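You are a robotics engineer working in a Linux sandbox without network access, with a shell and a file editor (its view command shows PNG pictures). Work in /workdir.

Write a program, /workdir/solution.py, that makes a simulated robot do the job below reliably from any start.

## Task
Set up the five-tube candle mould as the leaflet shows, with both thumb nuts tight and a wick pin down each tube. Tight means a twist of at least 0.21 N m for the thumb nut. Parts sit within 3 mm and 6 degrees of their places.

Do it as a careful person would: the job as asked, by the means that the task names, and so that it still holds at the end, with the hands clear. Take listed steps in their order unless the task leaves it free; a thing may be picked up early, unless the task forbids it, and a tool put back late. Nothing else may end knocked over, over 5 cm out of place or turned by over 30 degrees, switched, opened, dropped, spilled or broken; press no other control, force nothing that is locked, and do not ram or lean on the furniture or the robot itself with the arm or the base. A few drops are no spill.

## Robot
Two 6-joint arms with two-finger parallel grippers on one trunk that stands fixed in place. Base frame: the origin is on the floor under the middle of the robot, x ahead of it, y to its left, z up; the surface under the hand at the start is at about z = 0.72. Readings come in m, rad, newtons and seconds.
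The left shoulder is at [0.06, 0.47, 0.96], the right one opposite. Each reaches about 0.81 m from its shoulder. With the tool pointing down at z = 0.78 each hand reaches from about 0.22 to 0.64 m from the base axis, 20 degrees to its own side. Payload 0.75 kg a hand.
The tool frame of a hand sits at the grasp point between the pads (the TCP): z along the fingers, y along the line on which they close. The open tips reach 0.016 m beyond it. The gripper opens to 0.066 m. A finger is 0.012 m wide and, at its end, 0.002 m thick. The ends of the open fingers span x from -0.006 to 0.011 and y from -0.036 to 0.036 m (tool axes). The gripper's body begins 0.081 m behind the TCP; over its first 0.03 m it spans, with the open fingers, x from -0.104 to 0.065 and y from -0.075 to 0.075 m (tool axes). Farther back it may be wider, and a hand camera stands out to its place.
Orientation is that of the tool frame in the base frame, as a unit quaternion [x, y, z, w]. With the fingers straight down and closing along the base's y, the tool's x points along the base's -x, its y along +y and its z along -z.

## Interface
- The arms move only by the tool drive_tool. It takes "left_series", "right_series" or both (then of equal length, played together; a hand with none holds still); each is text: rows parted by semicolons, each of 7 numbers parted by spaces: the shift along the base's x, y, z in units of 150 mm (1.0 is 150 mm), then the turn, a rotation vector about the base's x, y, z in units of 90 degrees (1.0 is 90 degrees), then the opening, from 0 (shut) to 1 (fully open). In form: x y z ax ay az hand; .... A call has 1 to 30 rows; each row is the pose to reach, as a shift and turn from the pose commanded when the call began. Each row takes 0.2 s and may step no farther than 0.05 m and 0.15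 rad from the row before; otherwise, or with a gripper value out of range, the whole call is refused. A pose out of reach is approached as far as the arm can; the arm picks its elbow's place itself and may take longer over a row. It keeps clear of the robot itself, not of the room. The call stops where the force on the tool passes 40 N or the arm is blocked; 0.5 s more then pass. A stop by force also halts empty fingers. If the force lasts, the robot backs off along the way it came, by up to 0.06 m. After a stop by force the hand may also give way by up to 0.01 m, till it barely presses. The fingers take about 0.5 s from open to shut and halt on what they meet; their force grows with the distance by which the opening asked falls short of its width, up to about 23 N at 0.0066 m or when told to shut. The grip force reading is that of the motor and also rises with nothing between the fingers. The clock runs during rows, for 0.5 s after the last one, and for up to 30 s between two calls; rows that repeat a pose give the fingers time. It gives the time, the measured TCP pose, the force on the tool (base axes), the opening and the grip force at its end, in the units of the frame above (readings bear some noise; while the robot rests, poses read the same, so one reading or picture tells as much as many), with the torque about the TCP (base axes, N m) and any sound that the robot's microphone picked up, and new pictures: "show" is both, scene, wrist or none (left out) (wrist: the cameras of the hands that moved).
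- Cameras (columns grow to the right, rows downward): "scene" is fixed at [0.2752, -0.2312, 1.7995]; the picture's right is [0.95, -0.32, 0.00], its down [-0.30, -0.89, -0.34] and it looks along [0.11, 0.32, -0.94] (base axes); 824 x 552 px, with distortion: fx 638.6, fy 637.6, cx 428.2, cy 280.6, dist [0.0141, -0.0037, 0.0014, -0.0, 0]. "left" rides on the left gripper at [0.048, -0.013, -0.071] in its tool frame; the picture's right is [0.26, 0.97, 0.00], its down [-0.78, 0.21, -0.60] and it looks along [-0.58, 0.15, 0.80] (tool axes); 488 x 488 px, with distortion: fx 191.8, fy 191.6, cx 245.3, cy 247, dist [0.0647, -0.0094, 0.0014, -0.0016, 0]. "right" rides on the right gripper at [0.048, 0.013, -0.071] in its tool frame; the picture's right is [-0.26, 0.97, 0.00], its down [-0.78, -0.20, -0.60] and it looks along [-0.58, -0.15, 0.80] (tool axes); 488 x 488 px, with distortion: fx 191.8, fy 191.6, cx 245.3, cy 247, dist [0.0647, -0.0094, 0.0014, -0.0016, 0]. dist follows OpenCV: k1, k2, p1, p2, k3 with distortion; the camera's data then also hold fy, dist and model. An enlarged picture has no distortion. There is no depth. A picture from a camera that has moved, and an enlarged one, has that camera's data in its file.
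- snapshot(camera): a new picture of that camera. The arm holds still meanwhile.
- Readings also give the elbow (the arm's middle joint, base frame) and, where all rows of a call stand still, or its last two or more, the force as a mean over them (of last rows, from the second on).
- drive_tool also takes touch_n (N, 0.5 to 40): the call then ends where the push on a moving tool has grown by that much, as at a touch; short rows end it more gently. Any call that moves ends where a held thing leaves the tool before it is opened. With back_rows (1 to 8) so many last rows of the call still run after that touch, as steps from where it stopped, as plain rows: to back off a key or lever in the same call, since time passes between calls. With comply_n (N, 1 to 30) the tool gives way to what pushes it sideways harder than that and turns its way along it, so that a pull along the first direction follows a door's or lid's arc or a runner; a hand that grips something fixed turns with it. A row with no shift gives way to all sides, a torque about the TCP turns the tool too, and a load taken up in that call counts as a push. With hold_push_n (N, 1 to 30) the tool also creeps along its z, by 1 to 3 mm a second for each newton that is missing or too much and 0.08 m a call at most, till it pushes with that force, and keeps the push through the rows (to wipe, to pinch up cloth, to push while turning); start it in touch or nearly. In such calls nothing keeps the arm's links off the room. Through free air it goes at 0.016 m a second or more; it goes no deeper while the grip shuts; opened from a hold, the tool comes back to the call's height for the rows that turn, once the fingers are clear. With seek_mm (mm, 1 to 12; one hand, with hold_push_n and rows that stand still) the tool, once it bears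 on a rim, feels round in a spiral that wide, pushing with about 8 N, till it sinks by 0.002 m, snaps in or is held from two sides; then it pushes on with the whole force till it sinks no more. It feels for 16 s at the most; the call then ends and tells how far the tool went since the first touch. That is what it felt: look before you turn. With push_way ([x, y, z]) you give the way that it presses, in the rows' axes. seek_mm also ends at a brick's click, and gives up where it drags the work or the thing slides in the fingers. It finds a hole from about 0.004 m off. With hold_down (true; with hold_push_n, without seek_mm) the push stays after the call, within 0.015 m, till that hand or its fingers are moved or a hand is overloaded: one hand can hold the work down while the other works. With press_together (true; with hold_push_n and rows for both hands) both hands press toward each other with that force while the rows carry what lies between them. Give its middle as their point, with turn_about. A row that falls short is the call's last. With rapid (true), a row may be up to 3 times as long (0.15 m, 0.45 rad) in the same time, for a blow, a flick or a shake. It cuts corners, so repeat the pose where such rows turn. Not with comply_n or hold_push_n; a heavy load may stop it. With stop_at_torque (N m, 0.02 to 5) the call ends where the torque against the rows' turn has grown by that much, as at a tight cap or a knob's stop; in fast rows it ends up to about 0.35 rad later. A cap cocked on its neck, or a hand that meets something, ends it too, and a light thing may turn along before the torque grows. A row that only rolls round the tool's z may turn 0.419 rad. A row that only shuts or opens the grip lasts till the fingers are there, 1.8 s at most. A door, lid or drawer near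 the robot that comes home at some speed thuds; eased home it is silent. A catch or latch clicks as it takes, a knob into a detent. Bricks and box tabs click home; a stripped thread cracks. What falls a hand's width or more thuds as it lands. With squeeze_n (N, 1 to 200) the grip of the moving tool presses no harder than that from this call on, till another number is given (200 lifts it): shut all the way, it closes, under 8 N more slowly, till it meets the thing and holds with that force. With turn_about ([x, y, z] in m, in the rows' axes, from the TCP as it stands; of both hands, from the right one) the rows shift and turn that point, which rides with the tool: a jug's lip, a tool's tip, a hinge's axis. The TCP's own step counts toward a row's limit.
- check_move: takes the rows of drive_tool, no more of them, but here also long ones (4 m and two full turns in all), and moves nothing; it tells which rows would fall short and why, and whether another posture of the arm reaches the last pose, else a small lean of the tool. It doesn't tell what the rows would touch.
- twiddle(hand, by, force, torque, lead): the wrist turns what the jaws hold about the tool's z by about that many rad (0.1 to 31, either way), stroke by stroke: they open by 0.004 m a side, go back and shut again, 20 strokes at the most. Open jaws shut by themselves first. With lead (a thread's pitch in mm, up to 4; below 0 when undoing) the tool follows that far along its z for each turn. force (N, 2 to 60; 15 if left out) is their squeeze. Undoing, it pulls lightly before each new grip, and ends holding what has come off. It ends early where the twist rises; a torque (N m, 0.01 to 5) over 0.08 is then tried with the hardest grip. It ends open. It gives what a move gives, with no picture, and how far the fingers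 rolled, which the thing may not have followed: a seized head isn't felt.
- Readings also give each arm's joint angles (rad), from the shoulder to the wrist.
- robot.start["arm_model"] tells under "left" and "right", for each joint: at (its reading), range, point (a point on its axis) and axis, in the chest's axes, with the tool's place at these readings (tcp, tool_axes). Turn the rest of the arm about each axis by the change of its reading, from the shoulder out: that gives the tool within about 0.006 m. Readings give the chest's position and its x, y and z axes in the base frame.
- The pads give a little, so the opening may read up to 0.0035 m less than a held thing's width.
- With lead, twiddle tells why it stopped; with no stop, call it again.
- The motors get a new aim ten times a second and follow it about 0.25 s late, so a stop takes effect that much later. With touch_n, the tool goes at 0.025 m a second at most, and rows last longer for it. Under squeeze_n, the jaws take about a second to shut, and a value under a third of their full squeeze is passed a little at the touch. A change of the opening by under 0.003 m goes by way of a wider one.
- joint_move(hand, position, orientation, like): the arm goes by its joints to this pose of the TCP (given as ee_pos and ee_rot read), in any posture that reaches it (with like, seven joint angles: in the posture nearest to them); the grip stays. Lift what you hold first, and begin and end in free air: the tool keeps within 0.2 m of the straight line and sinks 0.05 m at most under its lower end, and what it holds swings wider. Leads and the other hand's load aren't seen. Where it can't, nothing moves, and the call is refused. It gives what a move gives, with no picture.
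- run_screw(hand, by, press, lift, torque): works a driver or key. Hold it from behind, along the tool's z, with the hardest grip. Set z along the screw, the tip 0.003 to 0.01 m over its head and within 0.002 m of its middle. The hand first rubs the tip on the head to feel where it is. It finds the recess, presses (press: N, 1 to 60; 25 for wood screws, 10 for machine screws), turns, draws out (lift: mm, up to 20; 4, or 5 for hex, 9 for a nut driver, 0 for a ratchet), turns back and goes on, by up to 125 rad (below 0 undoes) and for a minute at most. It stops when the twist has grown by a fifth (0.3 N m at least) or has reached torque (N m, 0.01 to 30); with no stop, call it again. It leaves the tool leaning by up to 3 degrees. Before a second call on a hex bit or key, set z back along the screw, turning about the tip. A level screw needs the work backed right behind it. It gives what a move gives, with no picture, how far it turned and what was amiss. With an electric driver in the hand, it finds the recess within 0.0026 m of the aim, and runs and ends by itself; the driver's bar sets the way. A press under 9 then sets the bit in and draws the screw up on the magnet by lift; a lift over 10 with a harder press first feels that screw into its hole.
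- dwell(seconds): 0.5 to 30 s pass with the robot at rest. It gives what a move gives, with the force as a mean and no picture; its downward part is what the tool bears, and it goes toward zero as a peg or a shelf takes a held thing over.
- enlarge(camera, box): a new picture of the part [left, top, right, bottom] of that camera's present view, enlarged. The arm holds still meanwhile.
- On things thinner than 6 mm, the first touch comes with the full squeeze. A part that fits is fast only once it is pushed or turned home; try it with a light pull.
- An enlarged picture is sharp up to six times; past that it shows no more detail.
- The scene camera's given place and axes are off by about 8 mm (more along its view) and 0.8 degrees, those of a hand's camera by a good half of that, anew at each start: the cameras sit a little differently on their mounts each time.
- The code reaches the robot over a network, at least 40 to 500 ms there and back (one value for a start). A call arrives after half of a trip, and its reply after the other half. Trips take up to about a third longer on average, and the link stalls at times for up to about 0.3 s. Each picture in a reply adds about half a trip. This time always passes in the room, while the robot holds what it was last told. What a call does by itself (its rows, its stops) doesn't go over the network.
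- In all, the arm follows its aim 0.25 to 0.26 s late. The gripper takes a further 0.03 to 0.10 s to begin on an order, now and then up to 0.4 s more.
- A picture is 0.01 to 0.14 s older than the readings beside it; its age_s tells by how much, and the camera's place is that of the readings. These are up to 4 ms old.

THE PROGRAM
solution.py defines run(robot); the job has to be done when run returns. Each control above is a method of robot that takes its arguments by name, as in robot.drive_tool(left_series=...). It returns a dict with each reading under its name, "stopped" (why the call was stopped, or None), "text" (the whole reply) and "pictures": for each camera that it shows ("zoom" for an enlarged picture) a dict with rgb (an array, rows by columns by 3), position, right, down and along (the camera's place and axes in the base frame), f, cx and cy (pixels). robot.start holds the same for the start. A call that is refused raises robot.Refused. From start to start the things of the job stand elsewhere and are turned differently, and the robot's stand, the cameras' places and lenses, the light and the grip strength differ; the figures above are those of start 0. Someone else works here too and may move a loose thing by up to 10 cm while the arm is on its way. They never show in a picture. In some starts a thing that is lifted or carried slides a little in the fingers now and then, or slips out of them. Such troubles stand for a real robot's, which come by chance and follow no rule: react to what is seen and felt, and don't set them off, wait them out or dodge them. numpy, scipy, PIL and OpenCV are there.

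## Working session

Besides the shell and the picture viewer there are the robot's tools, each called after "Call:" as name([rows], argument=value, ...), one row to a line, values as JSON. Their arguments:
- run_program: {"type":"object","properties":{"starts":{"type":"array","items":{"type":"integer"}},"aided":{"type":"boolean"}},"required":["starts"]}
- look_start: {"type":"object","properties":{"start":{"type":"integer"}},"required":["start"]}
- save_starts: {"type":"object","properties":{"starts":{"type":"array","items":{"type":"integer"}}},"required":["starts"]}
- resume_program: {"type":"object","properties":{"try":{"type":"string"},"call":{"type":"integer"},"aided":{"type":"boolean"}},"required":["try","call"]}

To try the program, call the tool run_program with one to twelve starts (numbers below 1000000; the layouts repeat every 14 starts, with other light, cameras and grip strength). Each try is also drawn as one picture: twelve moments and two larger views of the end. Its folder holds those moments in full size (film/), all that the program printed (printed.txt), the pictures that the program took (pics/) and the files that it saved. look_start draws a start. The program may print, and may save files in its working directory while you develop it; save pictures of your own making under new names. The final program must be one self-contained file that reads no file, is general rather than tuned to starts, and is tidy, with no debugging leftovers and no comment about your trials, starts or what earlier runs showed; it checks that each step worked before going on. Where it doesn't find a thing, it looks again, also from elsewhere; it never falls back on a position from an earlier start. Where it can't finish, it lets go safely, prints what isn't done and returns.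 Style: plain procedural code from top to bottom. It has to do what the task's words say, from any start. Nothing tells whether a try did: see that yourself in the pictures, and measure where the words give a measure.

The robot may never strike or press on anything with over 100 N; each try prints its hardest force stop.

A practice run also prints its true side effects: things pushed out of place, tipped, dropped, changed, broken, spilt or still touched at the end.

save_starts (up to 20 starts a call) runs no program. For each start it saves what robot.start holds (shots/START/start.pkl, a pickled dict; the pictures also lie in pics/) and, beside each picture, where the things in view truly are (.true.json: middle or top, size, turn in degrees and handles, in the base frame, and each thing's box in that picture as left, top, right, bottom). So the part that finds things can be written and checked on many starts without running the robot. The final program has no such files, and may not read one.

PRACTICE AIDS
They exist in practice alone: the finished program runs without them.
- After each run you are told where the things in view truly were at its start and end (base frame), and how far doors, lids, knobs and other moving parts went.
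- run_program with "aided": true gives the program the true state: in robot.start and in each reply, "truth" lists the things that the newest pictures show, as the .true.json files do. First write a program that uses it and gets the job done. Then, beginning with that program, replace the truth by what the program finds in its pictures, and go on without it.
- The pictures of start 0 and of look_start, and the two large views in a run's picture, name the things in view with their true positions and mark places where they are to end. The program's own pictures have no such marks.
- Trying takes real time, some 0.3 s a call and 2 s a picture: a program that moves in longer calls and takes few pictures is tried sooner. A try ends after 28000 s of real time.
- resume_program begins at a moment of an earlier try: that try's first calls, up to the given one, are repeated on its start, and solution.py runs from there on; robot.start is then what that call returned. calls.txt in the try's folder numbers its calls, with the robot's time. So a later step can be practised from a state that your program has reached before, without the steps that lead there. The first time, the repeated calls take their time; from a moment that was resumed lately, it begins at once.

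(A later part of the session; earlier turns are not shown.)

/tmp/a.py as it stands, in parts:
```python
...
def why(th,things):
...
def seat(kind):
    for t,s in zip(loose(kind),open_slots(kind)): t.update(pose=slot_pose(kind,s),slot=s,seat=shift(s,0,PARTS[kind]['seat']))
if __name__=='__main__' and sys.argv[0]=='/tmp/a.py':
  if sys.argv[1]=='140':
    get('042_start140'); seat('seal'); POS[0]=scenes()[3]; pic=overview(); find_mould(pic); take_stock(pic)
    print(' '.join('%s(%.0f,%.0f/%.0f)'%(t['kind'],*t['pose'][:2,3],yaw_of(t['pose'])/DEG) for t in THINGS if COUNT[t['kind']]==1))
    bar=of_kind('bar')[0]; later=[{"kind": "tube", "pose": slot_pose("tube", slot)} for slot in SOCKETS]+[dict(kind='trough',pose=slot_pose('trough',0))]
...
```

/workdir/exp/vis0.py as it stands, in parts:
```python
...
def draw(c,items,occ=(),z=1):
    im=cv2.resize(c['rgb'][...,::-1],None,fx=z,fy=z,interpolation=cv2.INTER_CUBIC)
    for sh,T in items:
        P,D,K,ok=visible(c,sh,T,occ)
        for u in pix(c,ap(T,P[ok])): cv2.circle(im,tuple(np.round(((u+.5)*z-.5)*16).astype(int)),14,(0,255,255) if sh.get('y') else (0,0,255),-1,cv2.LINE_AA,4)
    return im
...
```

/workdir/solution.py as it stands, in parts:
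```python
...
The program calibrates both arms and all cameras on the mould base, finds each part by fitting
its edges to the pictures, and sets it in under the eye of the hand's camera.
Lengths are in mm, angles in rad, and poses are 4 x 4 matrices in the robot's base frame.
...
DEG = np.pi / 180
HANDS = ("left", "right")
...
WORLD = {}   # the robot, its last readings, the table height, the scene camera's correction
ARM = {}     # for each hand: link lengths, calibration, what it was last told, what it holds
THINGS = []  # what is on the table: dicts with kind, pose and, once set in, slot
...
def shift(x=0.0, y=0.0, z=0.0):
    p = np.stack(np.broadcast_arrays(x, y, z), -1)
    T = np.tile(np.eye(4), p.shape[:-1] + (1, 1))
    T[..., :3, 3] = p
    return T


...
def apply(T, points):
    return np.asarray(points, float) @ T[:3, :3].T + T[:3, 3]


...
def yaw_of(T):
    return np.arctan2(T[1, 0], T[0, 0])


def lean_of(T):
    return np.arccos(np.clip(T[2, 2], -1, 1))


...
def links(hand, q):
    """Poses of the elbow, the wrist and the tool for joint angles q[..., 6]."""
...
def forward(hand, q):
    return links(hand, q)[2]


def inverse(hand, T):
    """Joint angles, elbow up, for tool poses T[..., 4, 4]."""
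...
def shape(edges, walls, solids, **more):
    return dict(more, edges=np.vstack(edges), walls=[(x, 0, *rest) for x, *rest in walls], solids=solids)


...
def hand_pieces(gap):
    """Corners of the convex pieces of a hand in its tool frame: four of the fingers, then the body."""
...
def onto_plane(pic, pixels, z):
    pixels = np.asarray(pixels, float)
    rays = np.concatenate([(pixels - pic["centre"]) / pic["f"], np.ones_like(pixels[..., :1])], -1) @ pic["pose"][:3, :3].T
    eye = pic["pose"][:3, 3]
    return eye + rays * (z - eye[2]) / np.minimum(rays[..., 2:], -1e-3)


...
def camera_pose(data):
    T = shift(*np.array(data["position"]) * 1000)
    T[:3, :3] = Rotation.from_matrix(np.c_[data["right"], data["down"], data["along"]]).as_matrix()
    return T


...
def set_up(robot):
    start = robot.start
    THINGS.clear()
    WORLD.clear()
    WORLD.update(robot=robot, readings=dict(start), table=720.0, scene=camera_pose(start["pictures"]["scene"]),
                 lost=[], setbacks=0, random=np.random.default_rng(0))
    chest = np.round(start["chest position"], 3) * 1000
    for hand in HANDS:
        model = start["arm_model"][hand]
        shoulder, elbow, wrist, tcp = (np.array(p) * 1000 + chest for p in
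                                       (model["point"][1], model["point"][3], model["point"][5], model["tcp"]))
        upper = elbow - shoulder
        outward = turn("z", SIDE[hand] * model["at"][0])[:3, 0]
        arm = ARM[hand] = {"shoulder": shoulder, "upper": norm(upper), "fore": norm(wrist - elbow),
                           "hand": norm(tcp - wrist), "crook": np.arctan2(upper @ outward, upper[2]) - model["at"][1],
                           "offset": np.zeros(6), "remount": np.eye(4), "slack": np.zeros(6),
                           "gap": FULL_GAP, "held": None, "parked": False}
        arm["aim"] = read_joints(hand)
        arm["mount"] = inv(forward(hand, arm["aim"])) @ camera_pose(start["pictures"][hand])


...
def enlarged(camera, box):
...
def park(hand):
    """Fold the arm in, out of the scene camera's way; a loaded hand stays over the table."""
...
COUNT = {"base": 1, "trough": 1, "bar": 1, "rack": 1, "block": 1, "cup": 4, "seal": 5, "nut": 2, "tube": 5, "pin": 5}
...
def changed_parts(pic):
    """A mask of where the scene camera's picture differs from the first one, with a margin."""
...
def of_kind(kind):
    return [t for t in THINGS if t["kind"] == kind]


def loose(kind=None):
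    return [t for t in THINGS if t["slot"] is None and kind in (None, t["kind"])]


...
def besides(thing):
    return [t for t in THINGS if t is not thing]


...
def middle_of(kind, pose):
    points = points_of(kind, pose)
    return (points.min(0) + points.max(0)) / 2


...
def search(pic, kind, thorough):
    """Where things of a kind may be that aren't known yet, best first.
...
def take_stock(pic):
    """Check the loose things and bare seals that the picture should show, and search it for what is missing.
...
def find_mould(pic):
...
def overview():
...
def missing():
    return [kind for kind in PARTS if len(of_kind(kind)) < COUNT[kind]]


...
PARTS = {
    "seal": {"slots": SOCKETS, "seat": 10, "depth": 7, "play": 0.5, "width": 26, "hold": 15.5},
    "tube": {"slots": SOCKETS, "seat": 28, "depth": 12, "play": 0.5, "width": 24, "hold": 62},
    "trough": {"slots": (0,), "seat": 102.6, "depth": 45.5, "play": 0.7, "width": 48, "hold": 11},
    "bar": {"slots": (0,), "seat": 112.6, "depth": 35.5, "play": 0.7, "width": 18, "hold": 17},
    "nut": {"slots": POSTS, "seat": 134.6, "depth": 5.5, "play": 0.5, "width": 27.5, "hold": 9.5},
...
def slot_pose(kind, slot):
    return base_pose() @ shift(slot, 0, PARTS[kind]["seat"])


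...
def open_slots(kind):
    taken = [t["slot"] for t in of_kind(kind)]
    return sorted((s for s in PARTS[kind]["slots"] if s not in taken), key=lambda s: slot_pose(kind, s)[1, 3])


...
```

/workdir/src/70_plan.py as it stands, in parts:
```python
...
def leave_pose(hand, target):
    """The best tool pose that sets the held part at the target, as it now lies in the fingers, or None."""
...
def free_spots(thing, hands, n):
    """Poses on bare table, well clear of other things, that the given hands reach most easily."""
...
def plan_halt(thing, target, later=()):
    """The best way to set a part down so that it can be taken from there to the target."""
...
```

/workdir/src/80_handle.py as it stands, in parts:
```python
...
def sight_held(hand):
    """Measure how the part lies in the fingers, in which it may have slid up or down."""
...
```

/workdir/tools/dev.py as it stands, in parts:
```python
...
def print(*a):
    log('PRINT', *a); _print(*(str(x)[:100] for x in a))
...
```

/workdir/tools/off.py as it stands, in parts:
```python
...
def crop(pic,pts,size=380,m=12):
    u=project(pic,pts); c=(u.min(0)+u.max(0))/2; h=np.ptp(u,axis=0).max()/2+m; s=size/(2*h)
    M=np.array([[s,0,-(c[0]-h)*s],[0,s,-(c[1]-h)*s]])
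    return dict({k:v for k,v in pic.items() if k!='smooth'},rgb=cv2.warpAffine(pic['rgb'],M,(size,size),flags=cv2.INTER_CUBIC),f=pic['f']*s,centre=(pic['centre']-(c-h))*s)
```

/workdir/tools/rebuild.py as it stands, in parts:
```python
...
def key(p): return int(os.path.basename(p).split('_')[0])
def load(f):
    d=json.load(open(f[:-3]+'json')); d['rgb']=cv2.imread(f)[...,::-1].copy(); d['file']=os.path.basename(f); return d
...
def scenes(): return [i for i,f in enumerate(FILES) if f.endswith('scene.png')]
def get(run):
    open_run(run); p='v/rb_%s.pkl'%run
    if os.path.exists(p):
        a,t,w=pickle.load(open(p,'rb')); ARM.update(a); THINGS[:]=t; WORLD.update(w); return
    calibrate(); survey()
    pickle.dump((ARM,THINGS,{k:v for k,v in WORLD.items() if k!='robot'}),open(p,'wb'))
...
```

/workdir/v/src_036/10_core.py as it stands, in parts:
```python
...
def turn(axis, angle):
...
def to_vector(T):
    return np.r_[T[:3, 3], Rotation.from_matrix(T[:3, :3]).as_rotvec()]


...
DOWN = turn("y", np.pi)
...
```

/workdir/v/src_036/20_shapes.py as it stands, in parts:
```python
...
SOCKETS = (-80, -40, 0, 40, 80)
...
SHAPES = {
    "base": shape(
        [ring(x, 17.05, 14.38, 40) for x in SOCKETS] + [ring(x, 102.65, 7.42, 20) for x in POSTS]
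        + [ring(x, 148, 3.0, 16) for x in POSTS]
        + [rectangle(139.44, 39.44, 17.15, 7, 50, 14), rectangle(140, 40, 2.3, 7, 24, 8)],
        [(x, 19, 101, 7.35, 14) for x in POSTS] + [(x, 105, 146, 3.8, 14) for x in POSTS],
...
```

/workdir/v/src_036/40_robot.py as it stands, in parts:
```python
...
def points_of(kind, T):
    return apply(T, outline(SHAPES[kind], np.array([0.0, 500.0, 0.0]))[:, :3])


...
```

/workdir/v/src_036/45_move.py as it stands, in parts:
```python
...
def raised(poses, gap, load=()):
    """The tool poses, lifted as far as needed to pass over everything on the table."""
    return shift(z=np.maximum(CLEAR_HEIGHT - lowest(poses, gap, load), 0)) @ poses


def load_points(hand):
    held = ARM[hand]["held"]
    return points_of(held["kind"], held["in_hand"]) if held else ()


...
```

View /tmp/m.png

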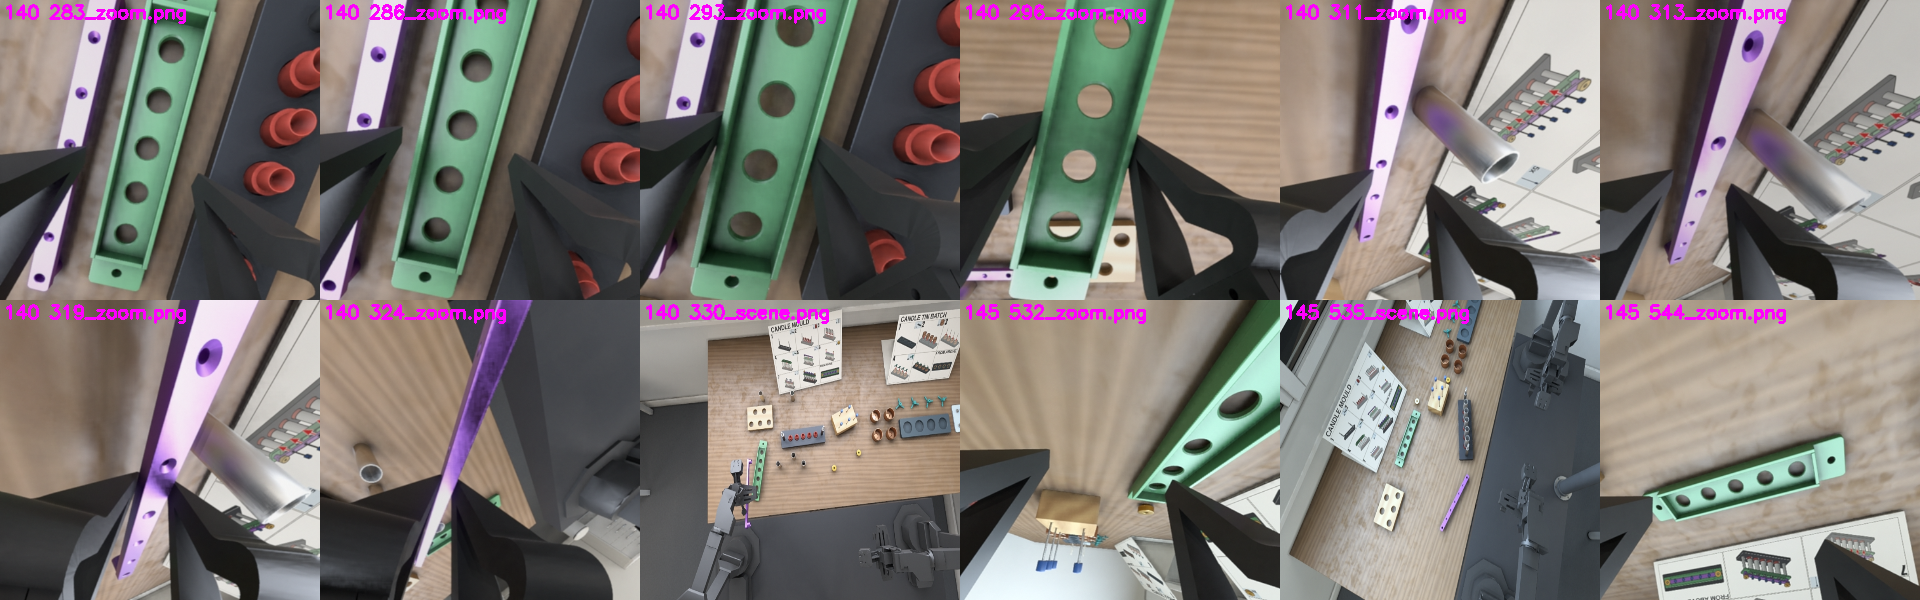

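```bash
cd /workdir && sed -n 1715,1787p solution.py; cat > /tmp/b.py <<'E'
exec(open('/tmp/a.py').read())
if sys.argv[1]=='140':
    get('042_start140'); print(WORLD['robot'].start['arm_model']['left']['range'])
    for f in FILES:
        if 310<key(f)<352:
            d=load(f)
            if d['position'][2]<1.3:
                q=inverse('left',camera_pose(d)@inv(ARM['left']['mount'])); T=forward('left',q+ARM['left']['offset']); print(d['file'],q,T[:3,3],T[:3,2],T[:3,0])
                if key(f)==324:
                    for z in (900,850,800,770,750):
                        U=shift(z=z-T[2,3])@T; c=apply(U,np.vstack(hand_pieces(18))); print('   ',z,inverse('left',U)-ARM['left']['offset'],c[c[:,0].argmin()],links('left',inverse('left',U))[1][:3,3])
    seat('seal'); tubes=copy.deepcopy(loose('tube')); seat('tube'); POS[0]=scenes()[4]; pic=overview(); find_mould(pic); take_stock(pic); WORLD['lost']=[]; take_stock(pic)
    print(' '.join('%s(%.0f,%.0f/%.0f)'%(t['kind'],*t['pose'][:2,3],yaw_of(t['pose'])/DEG) for t in THINGS if COUNT[t['kind']]==1))
    bar=of_kind('bar')[0]; seat('trough'); why(bar,besides(bar))
else:
    get('042_start139')
    for k in ('seal','tube','trough','bar'):
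        while len(of_kind(k))<COUNT[k]: THINGS.append(dict(kind=k,pose=np.eye(4),slot=None,rest=0))
        seat(k)
    n=of_kind('nut')[0]; s=open_slots('nut')[-1]; n.update(pose=slot_pose('nut',s),slot=s,seat=shift(s,0,PARTS['nut']['seat']))
    WORLD['lost']=[dict(n)]
    POS[0]=scenes()[-1]; pic=overview(); pic['changed']=changed_parts(pic); find_mould(pic); take_stock(pic); print(missing(),[t['pose'][:3,3] for t in of_kind('rack')+of_kind('block')])
    for i,f in enumerate(FILES):
        if key(f) in (1281,1308) or 1046<key(f)<1087:
            d=load(f)
            if norm(np.subtract(d['position'],WORLD['robot'].start['pictures']['scene']['position']))<.01: continue
            for h in HANDS:
                q=inverse(h,camera_pose(d)@inv(ARM[h]['mount']))
                if abs(q[3])<.2 and abs(q[5])<.25: break
            else: print(d['file'],'no hover',d['position']); continue
            POS[0]=i; ARM[h]['gap']=66; p=enlarged(h,[0,0,1,1]); c=onto_plane(p,np.array(p['rgb'].shape[:2])/2,720); r=185 if p['f']<400 else 60; p['area']=(c[:2]-1.5*r,c[:2]+1.5*r)
            print(d['file'],h,c,[(middle_of('nut',t['pose']).round(),t['rest'],round(t['score'],2),round(lean_of(t['pose'])/DEG)) for t in search(p,'nut',True)[:1]],flush=True); park(h)
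E
(timeout 100 python3 /tmp/b.py 139 > /tmp/139.txt 2>&1 & python3 /tmp/b.py 140; wait; cat /tmp/139.txt); sed -n 312,326p runs/042_start140/calls.txt | tr '\n' ';'
```

```text
def carry_over(hand, target):
    """Bring the held part high over the target. Gives the tool pose in which it is to be left there."""
    planned = leave_pose(hand, target)
    if planned is None:
        raise Trouble("the %s hand can't set the %s down there" % (hand, ARM[hand]["held"]["kind"]))
    travel(hand, planned)
    sight_held(hand)
    return planned


def tool_for(hand, target, planned):
    """The tool pose nearest to the planned one that holds the part upright at the target."""
    thing = ARM[hand]["held"]
    yaw = yaw_of(inv(target) @ planned @ thing["in_hand"])
    if COUNT[thing["kind"]] == 1:
        yaw = np.pi * round(yaw / np.pi)
    return target @ turn("z", yaw) @ inv(thing["in_hand"])


def let_go(hand):
    """Take the push off, open the fingers a little and draw them up."""
    thing, arm = ARM[hand]["held"], ARM[hand]
    tool = tool_pose(hand)
    thing["pose"], arm["held"] = tool @ thing["in_hand"], None
    go(hand, shift(z=2) @ tool)
    grip(hand, PARTS[thing["kind"]]["width"] + LEAVE_ROOM)
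    if abs(tool[2, 1]) > 0.1:
        tool = shift(*18 * way_out(tool)) @ tool
        go(hand, tool, 8)
    go(hand, shift(z=35) @ tool, 8)


def lead_ends(kind):
    """The points of a part that enter the mould first."""
    return np.array([(x, 0, 0) for x in (POSTS if COUNT[kind] == 1 else [0])])


def lead_points(thing):
    return apply(thing["in_hand"], lead_ends(thing["kind"]))


def lay_down(hand, goal):
    go(hand, shift(z=12) @ goal)
    lower(hand, goal, [PAD])
    let_go(hand)


def set_down(hand, spot):
    """Stand the held part on the table."""
    lay_down(hand, tool_for(hand, spot, carry_over(hand, spot)))


def put_down(hand):
    """Empty the hand: a pin goes back into its hole, another part onto free table, and what can't stand to where it lay."""
    thing = ARM[hand]["held"]
    if thing["rest"] or thing["kind"] != "pin":
        for spot in () if thing["rest"] else free_spots(thing, {hand, nearest_hand(base_pose())}, 20) + [thing["home"]]:
            if leave_pose(hand, spot) is not None:
                return set_down(hand, spot)
        travel(hand, thing["taken_at"])
        return lay_down(hand, thing["taken_at"])
    depth = pin_depth(thing["home"])
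    hole = shift(*apply(thing["home"], depth * UP) - depth * UP)
    goal = tool_for(hand, hole, carry_over(hand, hole))
    go(hand, shift(z=depth + 22) @ goal)
    sight_held(hand)
    goal = tool_for(hand, hole, goal)
    line_up(hand, goal, lead_points(thing), depth + 2.5, 0.5)
    if lower_pin(hand, goal, depth) > depth - 30 and not thing.get("jammed"):
        raise Trouble("the pin does not go back into its hole")
    let_go(hand)


[[-3.05433, 3.05433], [-1.81514, 1.22173], [0.0, 0.0], [0.03491, 3.10669], [-3.05433, 3.05433], [-1.8326, 2.19911], [-3.05433, 3.05433]]
311_zoom.png [ 0.5   1.03  0.89  0.01  0.67 -1.1 ] [651.29 124.11 796.23] [ 0.51 -0.26 -0.82] [ 0.14  0.97 -0.21]
313_zoom.png [ 0.5   1.09  0.88  0.    0.63 -1.09] [650.12 124.9  764.92] [ 0.51 -0.25 -0.82] [ 0.14  0.97 -0.2 ]
319_zoom.png [ 0.5   1.13  0.78  0.    0.69 -1.1 ] [659.96 123.86 766.68] [ 0.51 -0.24 -0.83] [ 0.14  0.97 -0.19]
324_zoom.png [0.86 0.93 0.55 0.19 2.19 1.59] [344.5   79.33 942.36] [-0.35  0.31 -0.88] [-0.76 -0.65  0.07]
    900 [0.86 0.92 0.71 0.18 2.05 1.58] [304.77  32.54 978.52] [ 414.61   16.73 1076.25]
    850 [0.86 0.96 0.8  0.18 1.91 1.57] [304.77  32.54 928.52] [ 414.61   16.73 1026.25]
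    800 [0.86 1.02 0.84 0.18 1.81 1.56] [304.77  32.54 878.52] [414.61  16.73 976.25]
    770 [0.86 1.08 0.84 0.18 1.76 1.55] [304.77  32.54 848.52] [414.61  16.73 946.25]
    750 [0.86 1.12 0.83 0.17 1.73 1.55] [304.77  32.54 828.52] [414.61  16.73 926.25]
base(517,93/90) rack(633,360/-91) block(566,-175/-73) trough(393,379/165)
['nut', 'pin'] [array([570.3 , 362.42, 720.91]), array([ 565.24, -176.46,  722.33])]
1047_zoom.png right [ 645.36 -359.93  720.  ] []
1049_zoom.png right [ 536.91 -193.42  720.  ] []
1051_zoom.png right [ 547.79 -239.37  720.  ] []
1054_zoom.png left [424.51 140.05 720.  ] [(array([538., 301., 741.]), 0, np.float64(0.51), 3)]
1057_zoom.png no hover [0.475, 0.2952, 0.8623]
1070_zoom.png right [ 610.57 -333.52  720.  ] []
1072_zoom.png right [ 668.04 -406.2   720.  ] []
1074_zoom.png right [ 639.38 -367.75  720.  ] []
1076_zoom.png right [ 536.46 -192.55  720.  ] []
1078_zoom.png right [ 549.93 -239.02  720.  ] []
1081_zoom.png left [427.27 136.97 720.  ] [(array([538., 300., 743.]), 0, np.float64(0.49), 3)]
1084_zoom.png no hover [0.6084, 0.3288, 0.8591]
1281_zoom.png left [425.35 140.09 720.  ] [(array([538., 301., 742.]), 0, np.float64(0.51), 3)]
1308_zoom.png left [425.42 141.51 720.  ] [(array([538., 301., 742.]), 0, np.float64(0.51), 3)]
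312 596.0 s drive_tool;313 596.9 s drive_tool;314 598.5 s drive_tool;315 600.0 s drive_tool;316 601.8 s drive_tool;317 602.8 s drive_tool;318 604.3 s drive_tool;319 605.8 s drive_tool;320 606.8 s drive_tool;321 608.4 s drive_tool;322 609.9 s drive_tool;323 611.8 s drive_tool;324 612.7 s drive_tool;325 614.3 s drive_tool;326 615.8 s drive_tool;Traceback (most recent call last):
  File "/tmp/b.py", line 14, in <module>
    bar=of_kind('bar')[0]; seat('trough'); why(bar,besides(bar))
        ~~~~~~~~~~~~~~^^^
IndexError: list index out of range
```

```bash
cd /workdir && cat > /tmp/c.py <<'E'
exec(open('/tmp/a.py').read())
get('042_start140'); seat('seal')
if sys.argv[1]=='a':
    POS[0]=scenes()[2]; pic=overview(); find_mould(pic); take_stock(pic)
    tr=of_kind('trough')[0]; tr['pose']=shift(393,379,WORLD['table'])@turn('z',165*DEG)
    bar=of_kind('bar')[0]; later=[{"kind": "tube", "pose": slot_pose("tube", slot)} for slot in SOCKETS]+[dict(kind='trough',pose=slot_pose('trough',0))]
    print('spots',[(s[:2,3].round(),round(yaw_of(s)/DEG)) for s in free_spots(bar,{'left'},8)])
    t0=time.time(); h=plan_halt(bar,slot_pose('bar',0),later); print(bar['pose'][:3,3],h['cost'],h['hand'],h['spot'][:3,3],yaw_of(h['spot'])/DEG,time.time()-t0)
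    bar['in_hand']=inv(h['take'])@bar['pose']; ARM['left']['held']=bar; L=leave_pose('left',h['spot']); o=ARM['left']['offset']
    print('take',inverse('left',h['take'])-o,'grasp',to_vector(inv(bar['in_hand'])@DOWN),'leave',inverse('left',L)-o,L[:3,3],'high',inverse('left',raised(L,0,load_points('left')))-o)
    for n in (319,324):
        POS[0]=[key(f) for f in FILES].index(n); ARM['left']['gap']=16; p=enlarged('left',[0,0,1,1]); POS[0]-=1
        try: sight_held('left')
        except Trouble as e: print(e)
        print(n,'grasp',to_vector(inv(bar['in_hand'])@DOWN),'lean',lean_of(bar['pose'])/DEG)
        L=leave_pose('left',h['spot'])
        if L is not None: print('leave',inverse('left',L)-o,L[:3,3],'high',inverse('left',raised(L,0,load_points('left')))-o)
else:
    seat('tube'); seat('trough'); POS[0]=scenes()[-1]; pic=overview(); find_mould(pic); take_stock(pic); WORLD['lost']=[]; take_stock(pic)
    for f in FILES:
        if 324<key(f)<400:
            d=load(f)
            if d['position'][2]<1.3:
                q=inverse('left',camera_pose(d)@inv(ARM['left']['mount'])); T=forward('left',q+ARM['left']['offset']); print(d['file'],q,T[:3,3])
    print([(t['score'],t['pose'][:3,3],t['rest'],lean_of(t['pose'])/DEG) for t in search(pic,'bar',False)[:2]])
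    POS[0]=len(FILES)-1; pic['changed']=changed_parts(pic); ARM['left']['gap']=66; p=enlarged('left',[0,0,1,1]); c=np.array([660,100]); p['area']=(c-255,c+255); take_stock(p)
    bar=of_kind('bar')[0]; print(bar['rest'],bar['score'],lean_of(bar['pose'])/DEG); cv2.imwrite('/tmp/m.png',np.hstack([draw(p,[(SHAPES['bar'],bar['pose'])]),crop(pic,points_of('bar',bar['pose']),488,100)['rgb'][...,::-1]]+[cv2.imread(f) for f in FILES if 338<key(f)<370][:2])); why(bar,besides(bar))
E
(timeout 100 python3 /tmp/c.py a > /tmp/139.txt 2>&1 & timeout 100 python3 /tmp/c.py b; wait; cat /tmp/139.txt); sed -n 296,315p runs/042_start140/calls.txt | tr '\n' ';'
```

```text
378_zoom.png [0.53 0.27 1.95 0.08 0.83 0.02] [402.02 251.56 854.87]
380_zoom.png [0.53 0.33 1.97 0.07 0.75 0.02] [403.58 251.84 824.44]
385_zoom.png [0.53 0.35 1.99 0.07 0.73 0.03] [401.39 253.06 816.03]
388_zoom.png [ 0.59  0.71  0.78  0.09  1.55 -0.08] [518.95 131.75 970.9 ]
390_zoom.png [ 0.59  0.76  1.09  0.09  1.2  -0.1 ] [518.33 131.43 856.96]
391_zoom.png [ 0.59  0.76  1.09  0.09  1.2  -0.1 ] [518.21 131.44 856.74]
[(np.float64(0.36652778320099333), array([671.07, 103.67, 723.75]), 0, np.float64(0.06097985753814555))]
1 0.5601077023536827 88.96358723370331
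spots [(array([290., 185.]), 75), (array([290., 185.]), 90), (array([285.,  25.]), 90), (array([265., 135.]), 90), (array([265.,  70.]), 90), (array([260., 105.]), 90), (array([280., 170.]), 105), (array([280.,  35.]), 75)]
[666.45 104.15 721.29] 21.020781342142705 left [265.    70.   721.64] 90.0 22.695828199386597
take [ 0.49  1.17  0.76  0.01  0.65 -1.1 ] grasp [19.51  5.53 26.31  0.36  0.84  2.93] leave [0.94 1.09 0.95 0.39 1.69 2.38] [270.53  50.49 747.95] high [0.94 0.84 0.83 0.42 2.04 2.5 ]
319 grasp [20.33  5.86 27.36  0.36  0.85  2.93] lean 1.0445416205569569
leave [0.94 1.09 0.93 0.39 1.71 2.38] [270.86  49.67 748.99] high [0.94 0.85 0.81 0.43 2.06 2.5 ]
324 grasp [22.2   3.86 16.04  0.7   0.93  2.69] lean 29.240824251408487
296 567.4 s enlarge;297 567.8 s enlarge;298 568.2 s enlarge;299 568.5 s enlarge;300 578.0 s drive_tool;301 580.6 s drive_tool;302 582.1 s drive_tool;303 583.1 s drive_tool;304 584.6 s drive_tool;305 586.2 s drive_tool;306 587.8 s drive_tool;307 589.3 s drive_tool;308 590.9 s drive_tool;309 591.9 s drive_tool;310 593.4 s drive_tool;311 594.4 s drive_tool;312 596.0 s drive_tool;313 596.9 s drive_tool;314 598.5 s drive_tool;315 600.0 s drive_tool;Traceback (most recent call last):
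  File "/tmp/c.py", line 27, in <module>
    bar=of_kind('bar')[0]; print(bar['rest'],bar['score'],lean_of(bar['pose'])/DEG); cv2.imwrite('/tmp/m.png',np.hstack([draw(p,[(SHAPES['bar'],bar['pose'])]),crop(pic,points_of('bar',bar['pose']),488,100)['rgb'][...,::-1]]+[cv2.imread(f) for f in FILES if 338<key(f)<370][:2])); why(bar,besides(bar))
                                                                                                              ~~~~~~~~~^^^^^^^^^^^^^^^^^^^^^^^^^^^^^^^^^^^^^^^^^^^^^^^^^^^^^^^^^^^^^^^^^^^^^^^^^^^^^^^^^^^^^^^^^^^^^^^^^^^^^^^^^^^^^^^^^^^^^^^^^^^^^^^^^^^^^^^^^^^^^^^^^^^^^^^^^^^^^^
    return _nx.concatenate(arrs, 1, dtype=dtype, casting=casting)
           ~~~~~~~~~~~~~~~^^^^^^^^^^^^^^^^^^^^^^^^^^^^^^^^^^^^^^^
ValueError: all the input array dimensions except for the concatenation axis must match exactly, but along dimension 0, the array at index 0 has size 488 and the array at index 2 has size 549
```

View /tmp/m.png

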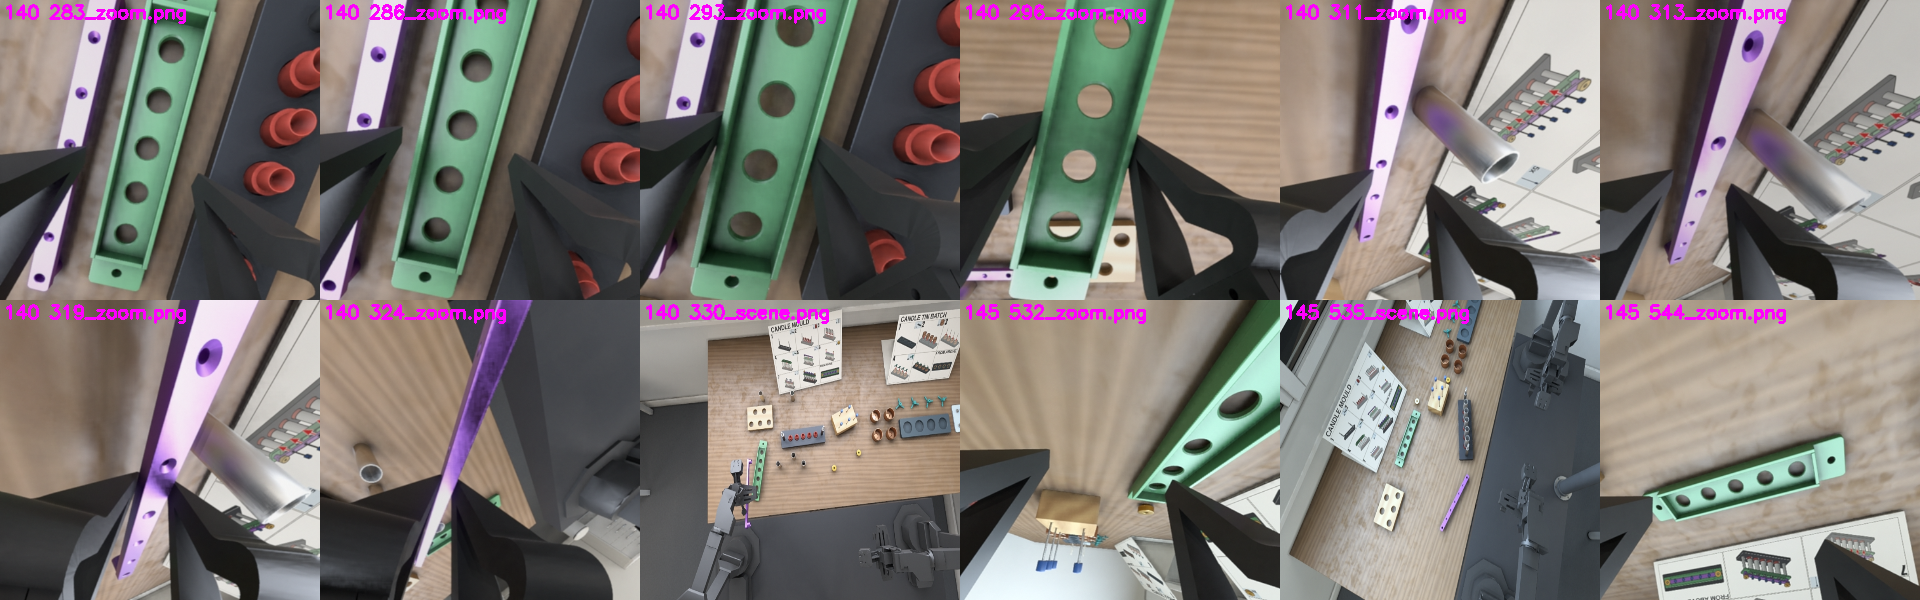

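```bash
cd /workdir && sed -n 1560,1604p solution.py; sed -n 2002,2039p solution.py; sed -n 1907,1950p solution.py; cat tools/ed.py; diff -r src v/src_036 && echo src same
```

```text
        q = inverse(hand, np.concatenate([tools, stand_off(hand, tools)]))
        fine = (np.ptp(q, axis=0).max(1) < 1) & (lowest(tools, FULL_GAP, points_of(kind, inv(grasp))).min(0) > CLEAR_HEIGHT)
        room = np.minimum(room, np.where(fine, joint_room(hand, q).min(0), -1))
    return poses, room


def plan_leaving(hand, thing, grasp, halts):
    """At which of these halts, and in which tool pose, a hand best leaves a part that it has in this grasp."""
    best = {"cost": np.inf}
    for spot, slot in halts:
        tools = spot @ spins(thing["kind"]) @ grasp
        costs = pose_costs(hand, shift(z=3) @ tools, thing["kind"], grasp, LEAVE_ROOM, besides(thing))
        if costs.min() < best["cost"]:
            best = {"cost": costs.min(), "hand": hand, "leave": tools[costs.argmin()], "spot": spot, "slot": slot}
    return best


def plan_pass(thing, givings):
    """In which of these ways one hand holds a fallen part, and where and how the other takes it over to set it upright."""
    kind, best = thing["kind"], {"cost": np.inf}
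    poses, awkward = grasps(kind)
    halts, leavings = {hand: halts_for(thing, {hand, nearest_hand(base_pose())}) for hand in HANDS}, {}
    if not givings:
        return best
    odds = np.exp(-np.array([cost for _, _, cost in givings]) / 3), np.exp(-awkward / 3)
    for i, j in zip(*(WORLD["random"].choice(len(p), 600, p=p / p.sum()) for p in odds)):
        giver, given, cost = givings[i]
        taker, taken = HANDS[giver == "left"], WORLD["random"].choice(spins(kind)) @ poses[j]
        cost += awkward[j]
        if cost < best["cost"] and -0.65 < given[:3, 2] @ taken[:3, 2] < 0.6:
            if (taker, j) not in leavings:
                leavings[taker, j] = plan_leaving(taker, thing, poses[j], halts[taker])
            apart = hands_apart(given, taken, PARTS[kind]["width"] + TAKE_ROOM)
            cost += leavings[taker, j]["cost"] + max(22 - apart, 0) / 2
            if cost < best["cost"] and apart > 3:
                meetings, room = meeting_poses(kind, *((given, taken) if giver == "left" else (taken, given)))
                cost += 25 * max(0.3 - room.max(), 0)
                if cost < best["cost"] and room.max() > 0.05:
                    best = dict(leavings[taker, j], cost=cost, giver=giver, given=given, taken=taken,
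                                meeting=meetings[room.argmax()])
    return best


# ---------------------------------------------------------------- taking and setting parts

def take_over(hand, thing, grasp):
    """Grip a part that the other hand holds out, looking at it twice on the way."""
    hold = apply(grasp, PAD)
    for back, across in ((50, 4), (24, 1.5)):
        go(hand, thing["pose"] @ grasp @ shift(z=-back), 15)
        found = sight(hand, thing, spread(across, across, across, 1.5, 1.5, 1.5, shift(*hold)))
        if found["score"] < 0.36:
            raise Trouble("the %s can't be made out in the other hand" % thing["kind"])
        thing["pose"] = found["pose"]
    for back in (18, 0, 0, 0, 0):
        if norm(apply(tool_pose(hand), PAD) - apply(thing["pose"], hold)) > 1.5:
            go(hand, thing["pose"] @ grasp @ shift(z=-back), 6)
    shut_on(hand, thing, hold)


def pass_over(thing, way):
    """Hand a part that was picked up fallen to the other hand, which takes it from its top."""
    giver, taker, gap = way["giver"], way["hand"], PARTS[thing["kind"]]["width"] + TAKE_ROOM
    park(giver)
    ARM[taker]["gap"] = gap
    travel(taker, stand_off(taker, way["meeting"] @ way["taken"] @ shift(z=-50)))
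    travel(giver, stand_off(giver, way["meeting"] @ way["given"]))
    try:
        go(giver, way["meeting"] @ way["given"], 15)
        sight_held(giver)
        take_over(taker, thing, way["taken"])
        ARM[giver]["held"] = None
        thing.update(rest=0, home=way["spot"], taken_at=way["leave"])
        grip(giver, gap)
    finally:
        empty, grasp = (giver, way["given"]) if ARM[taker]["held"] else (taker, way["taken"])
        clear = way["meeting"] @ grasp @ shift(z=-50)
        go(empty, clear, 10)
        go(empty, stand_off(empty, clear))
        park(empty)
    sight_held(taker)


def set_in(hand, slot):
    """Put the held part into its seat in the mould; once it is well in, or has jammed, it is not pulled out again.

    A tube gets a single try, since it may have tipped its seal.
    """
    thing = ARM[hand]["held"]
    kind, depth = thing["kind"], PARTS[thing["kind"]]["depth"]
    planned = carry_over(hand, slot_pose(kind, slot))
    for stir in (0,) if kind == "tube" else (0, 1.5, 2.5):
        sight_seat(hand, slot, planned)
        sight_held(hand)
        goal = tool_for(hand, aim_for(kind, slot), planned)
        line_up(hand, goal, lead_points(thing), depth + 2.5, PARTS[kind]["play"])
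        if kind == "pin":
            height = lower_pin(hand, goal, depth, stir)
        elif COUNT[kind] == 1:
            height = lower_on_posts(hand, goal, depth, stir)
        else:
            height = lower(hand, goal, lead_points(thing))
        if thing.get("jammed") or height < (depth - 3 if COUNT[kind] == 1 else max(depth - 46, NEAR_HOME)):
            let_go(hand)
            return screw_down(thing, slot) if kind == "nut" else check_seat(hand, thing, slot)
        go(hand, shift(z=depth + (34 if COUNT[kind] == 1 else 18) - height) @ tool_pose(hand), 8)
    raise Trouble("the %s does not go in" % kind)


def push_home(thing, slot):
    """Take a fresh hold of a part that has stuck on its way in, a long one near its low end, and ease it down or off."""
    kind, depth, target = thing["kind"], PARTS[thing["kind"]]["depth"], slot_pose(thing["kind"], slot)
    low_end = np.clip(-2000 * thing["pose"][2, 0], -80, 80) * (COUNT[kind] == 1)
    way = plan(kind, thing["pose"], target, besides(thing), low_end)
    if way["cost"] == np.inf:
        raise Trouble("no hand gets at the %s" % kind)
    hand = way["hand"]
    seize(hand, thing, way["take"])
    goal, height = straighten(hand, target[2, 3], depth)
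    if height > depth - 2:
        go(hand, shift(z=height + 24) @ goal, 4)
        return set_in(hand, slot)
    lower(hand, goal, lead_points(thing), guided=True)
    let_go(hand)
    check_seat(hand, thing, slot)


def sub(f,a,b):
    f='/workdir/src/'+f; s=open(f).read(); assert a in s,(f,a); open(f,'w').write(s.replace(a,b))
def block(f,start,end,new):
    f='/workdir/src/'+f; s=open(f).read(); a=s.index(start); b=s.index(end,a+1) if end else len(s); open(f,'w').write(s[:a]+new+s[b:])
src same
```

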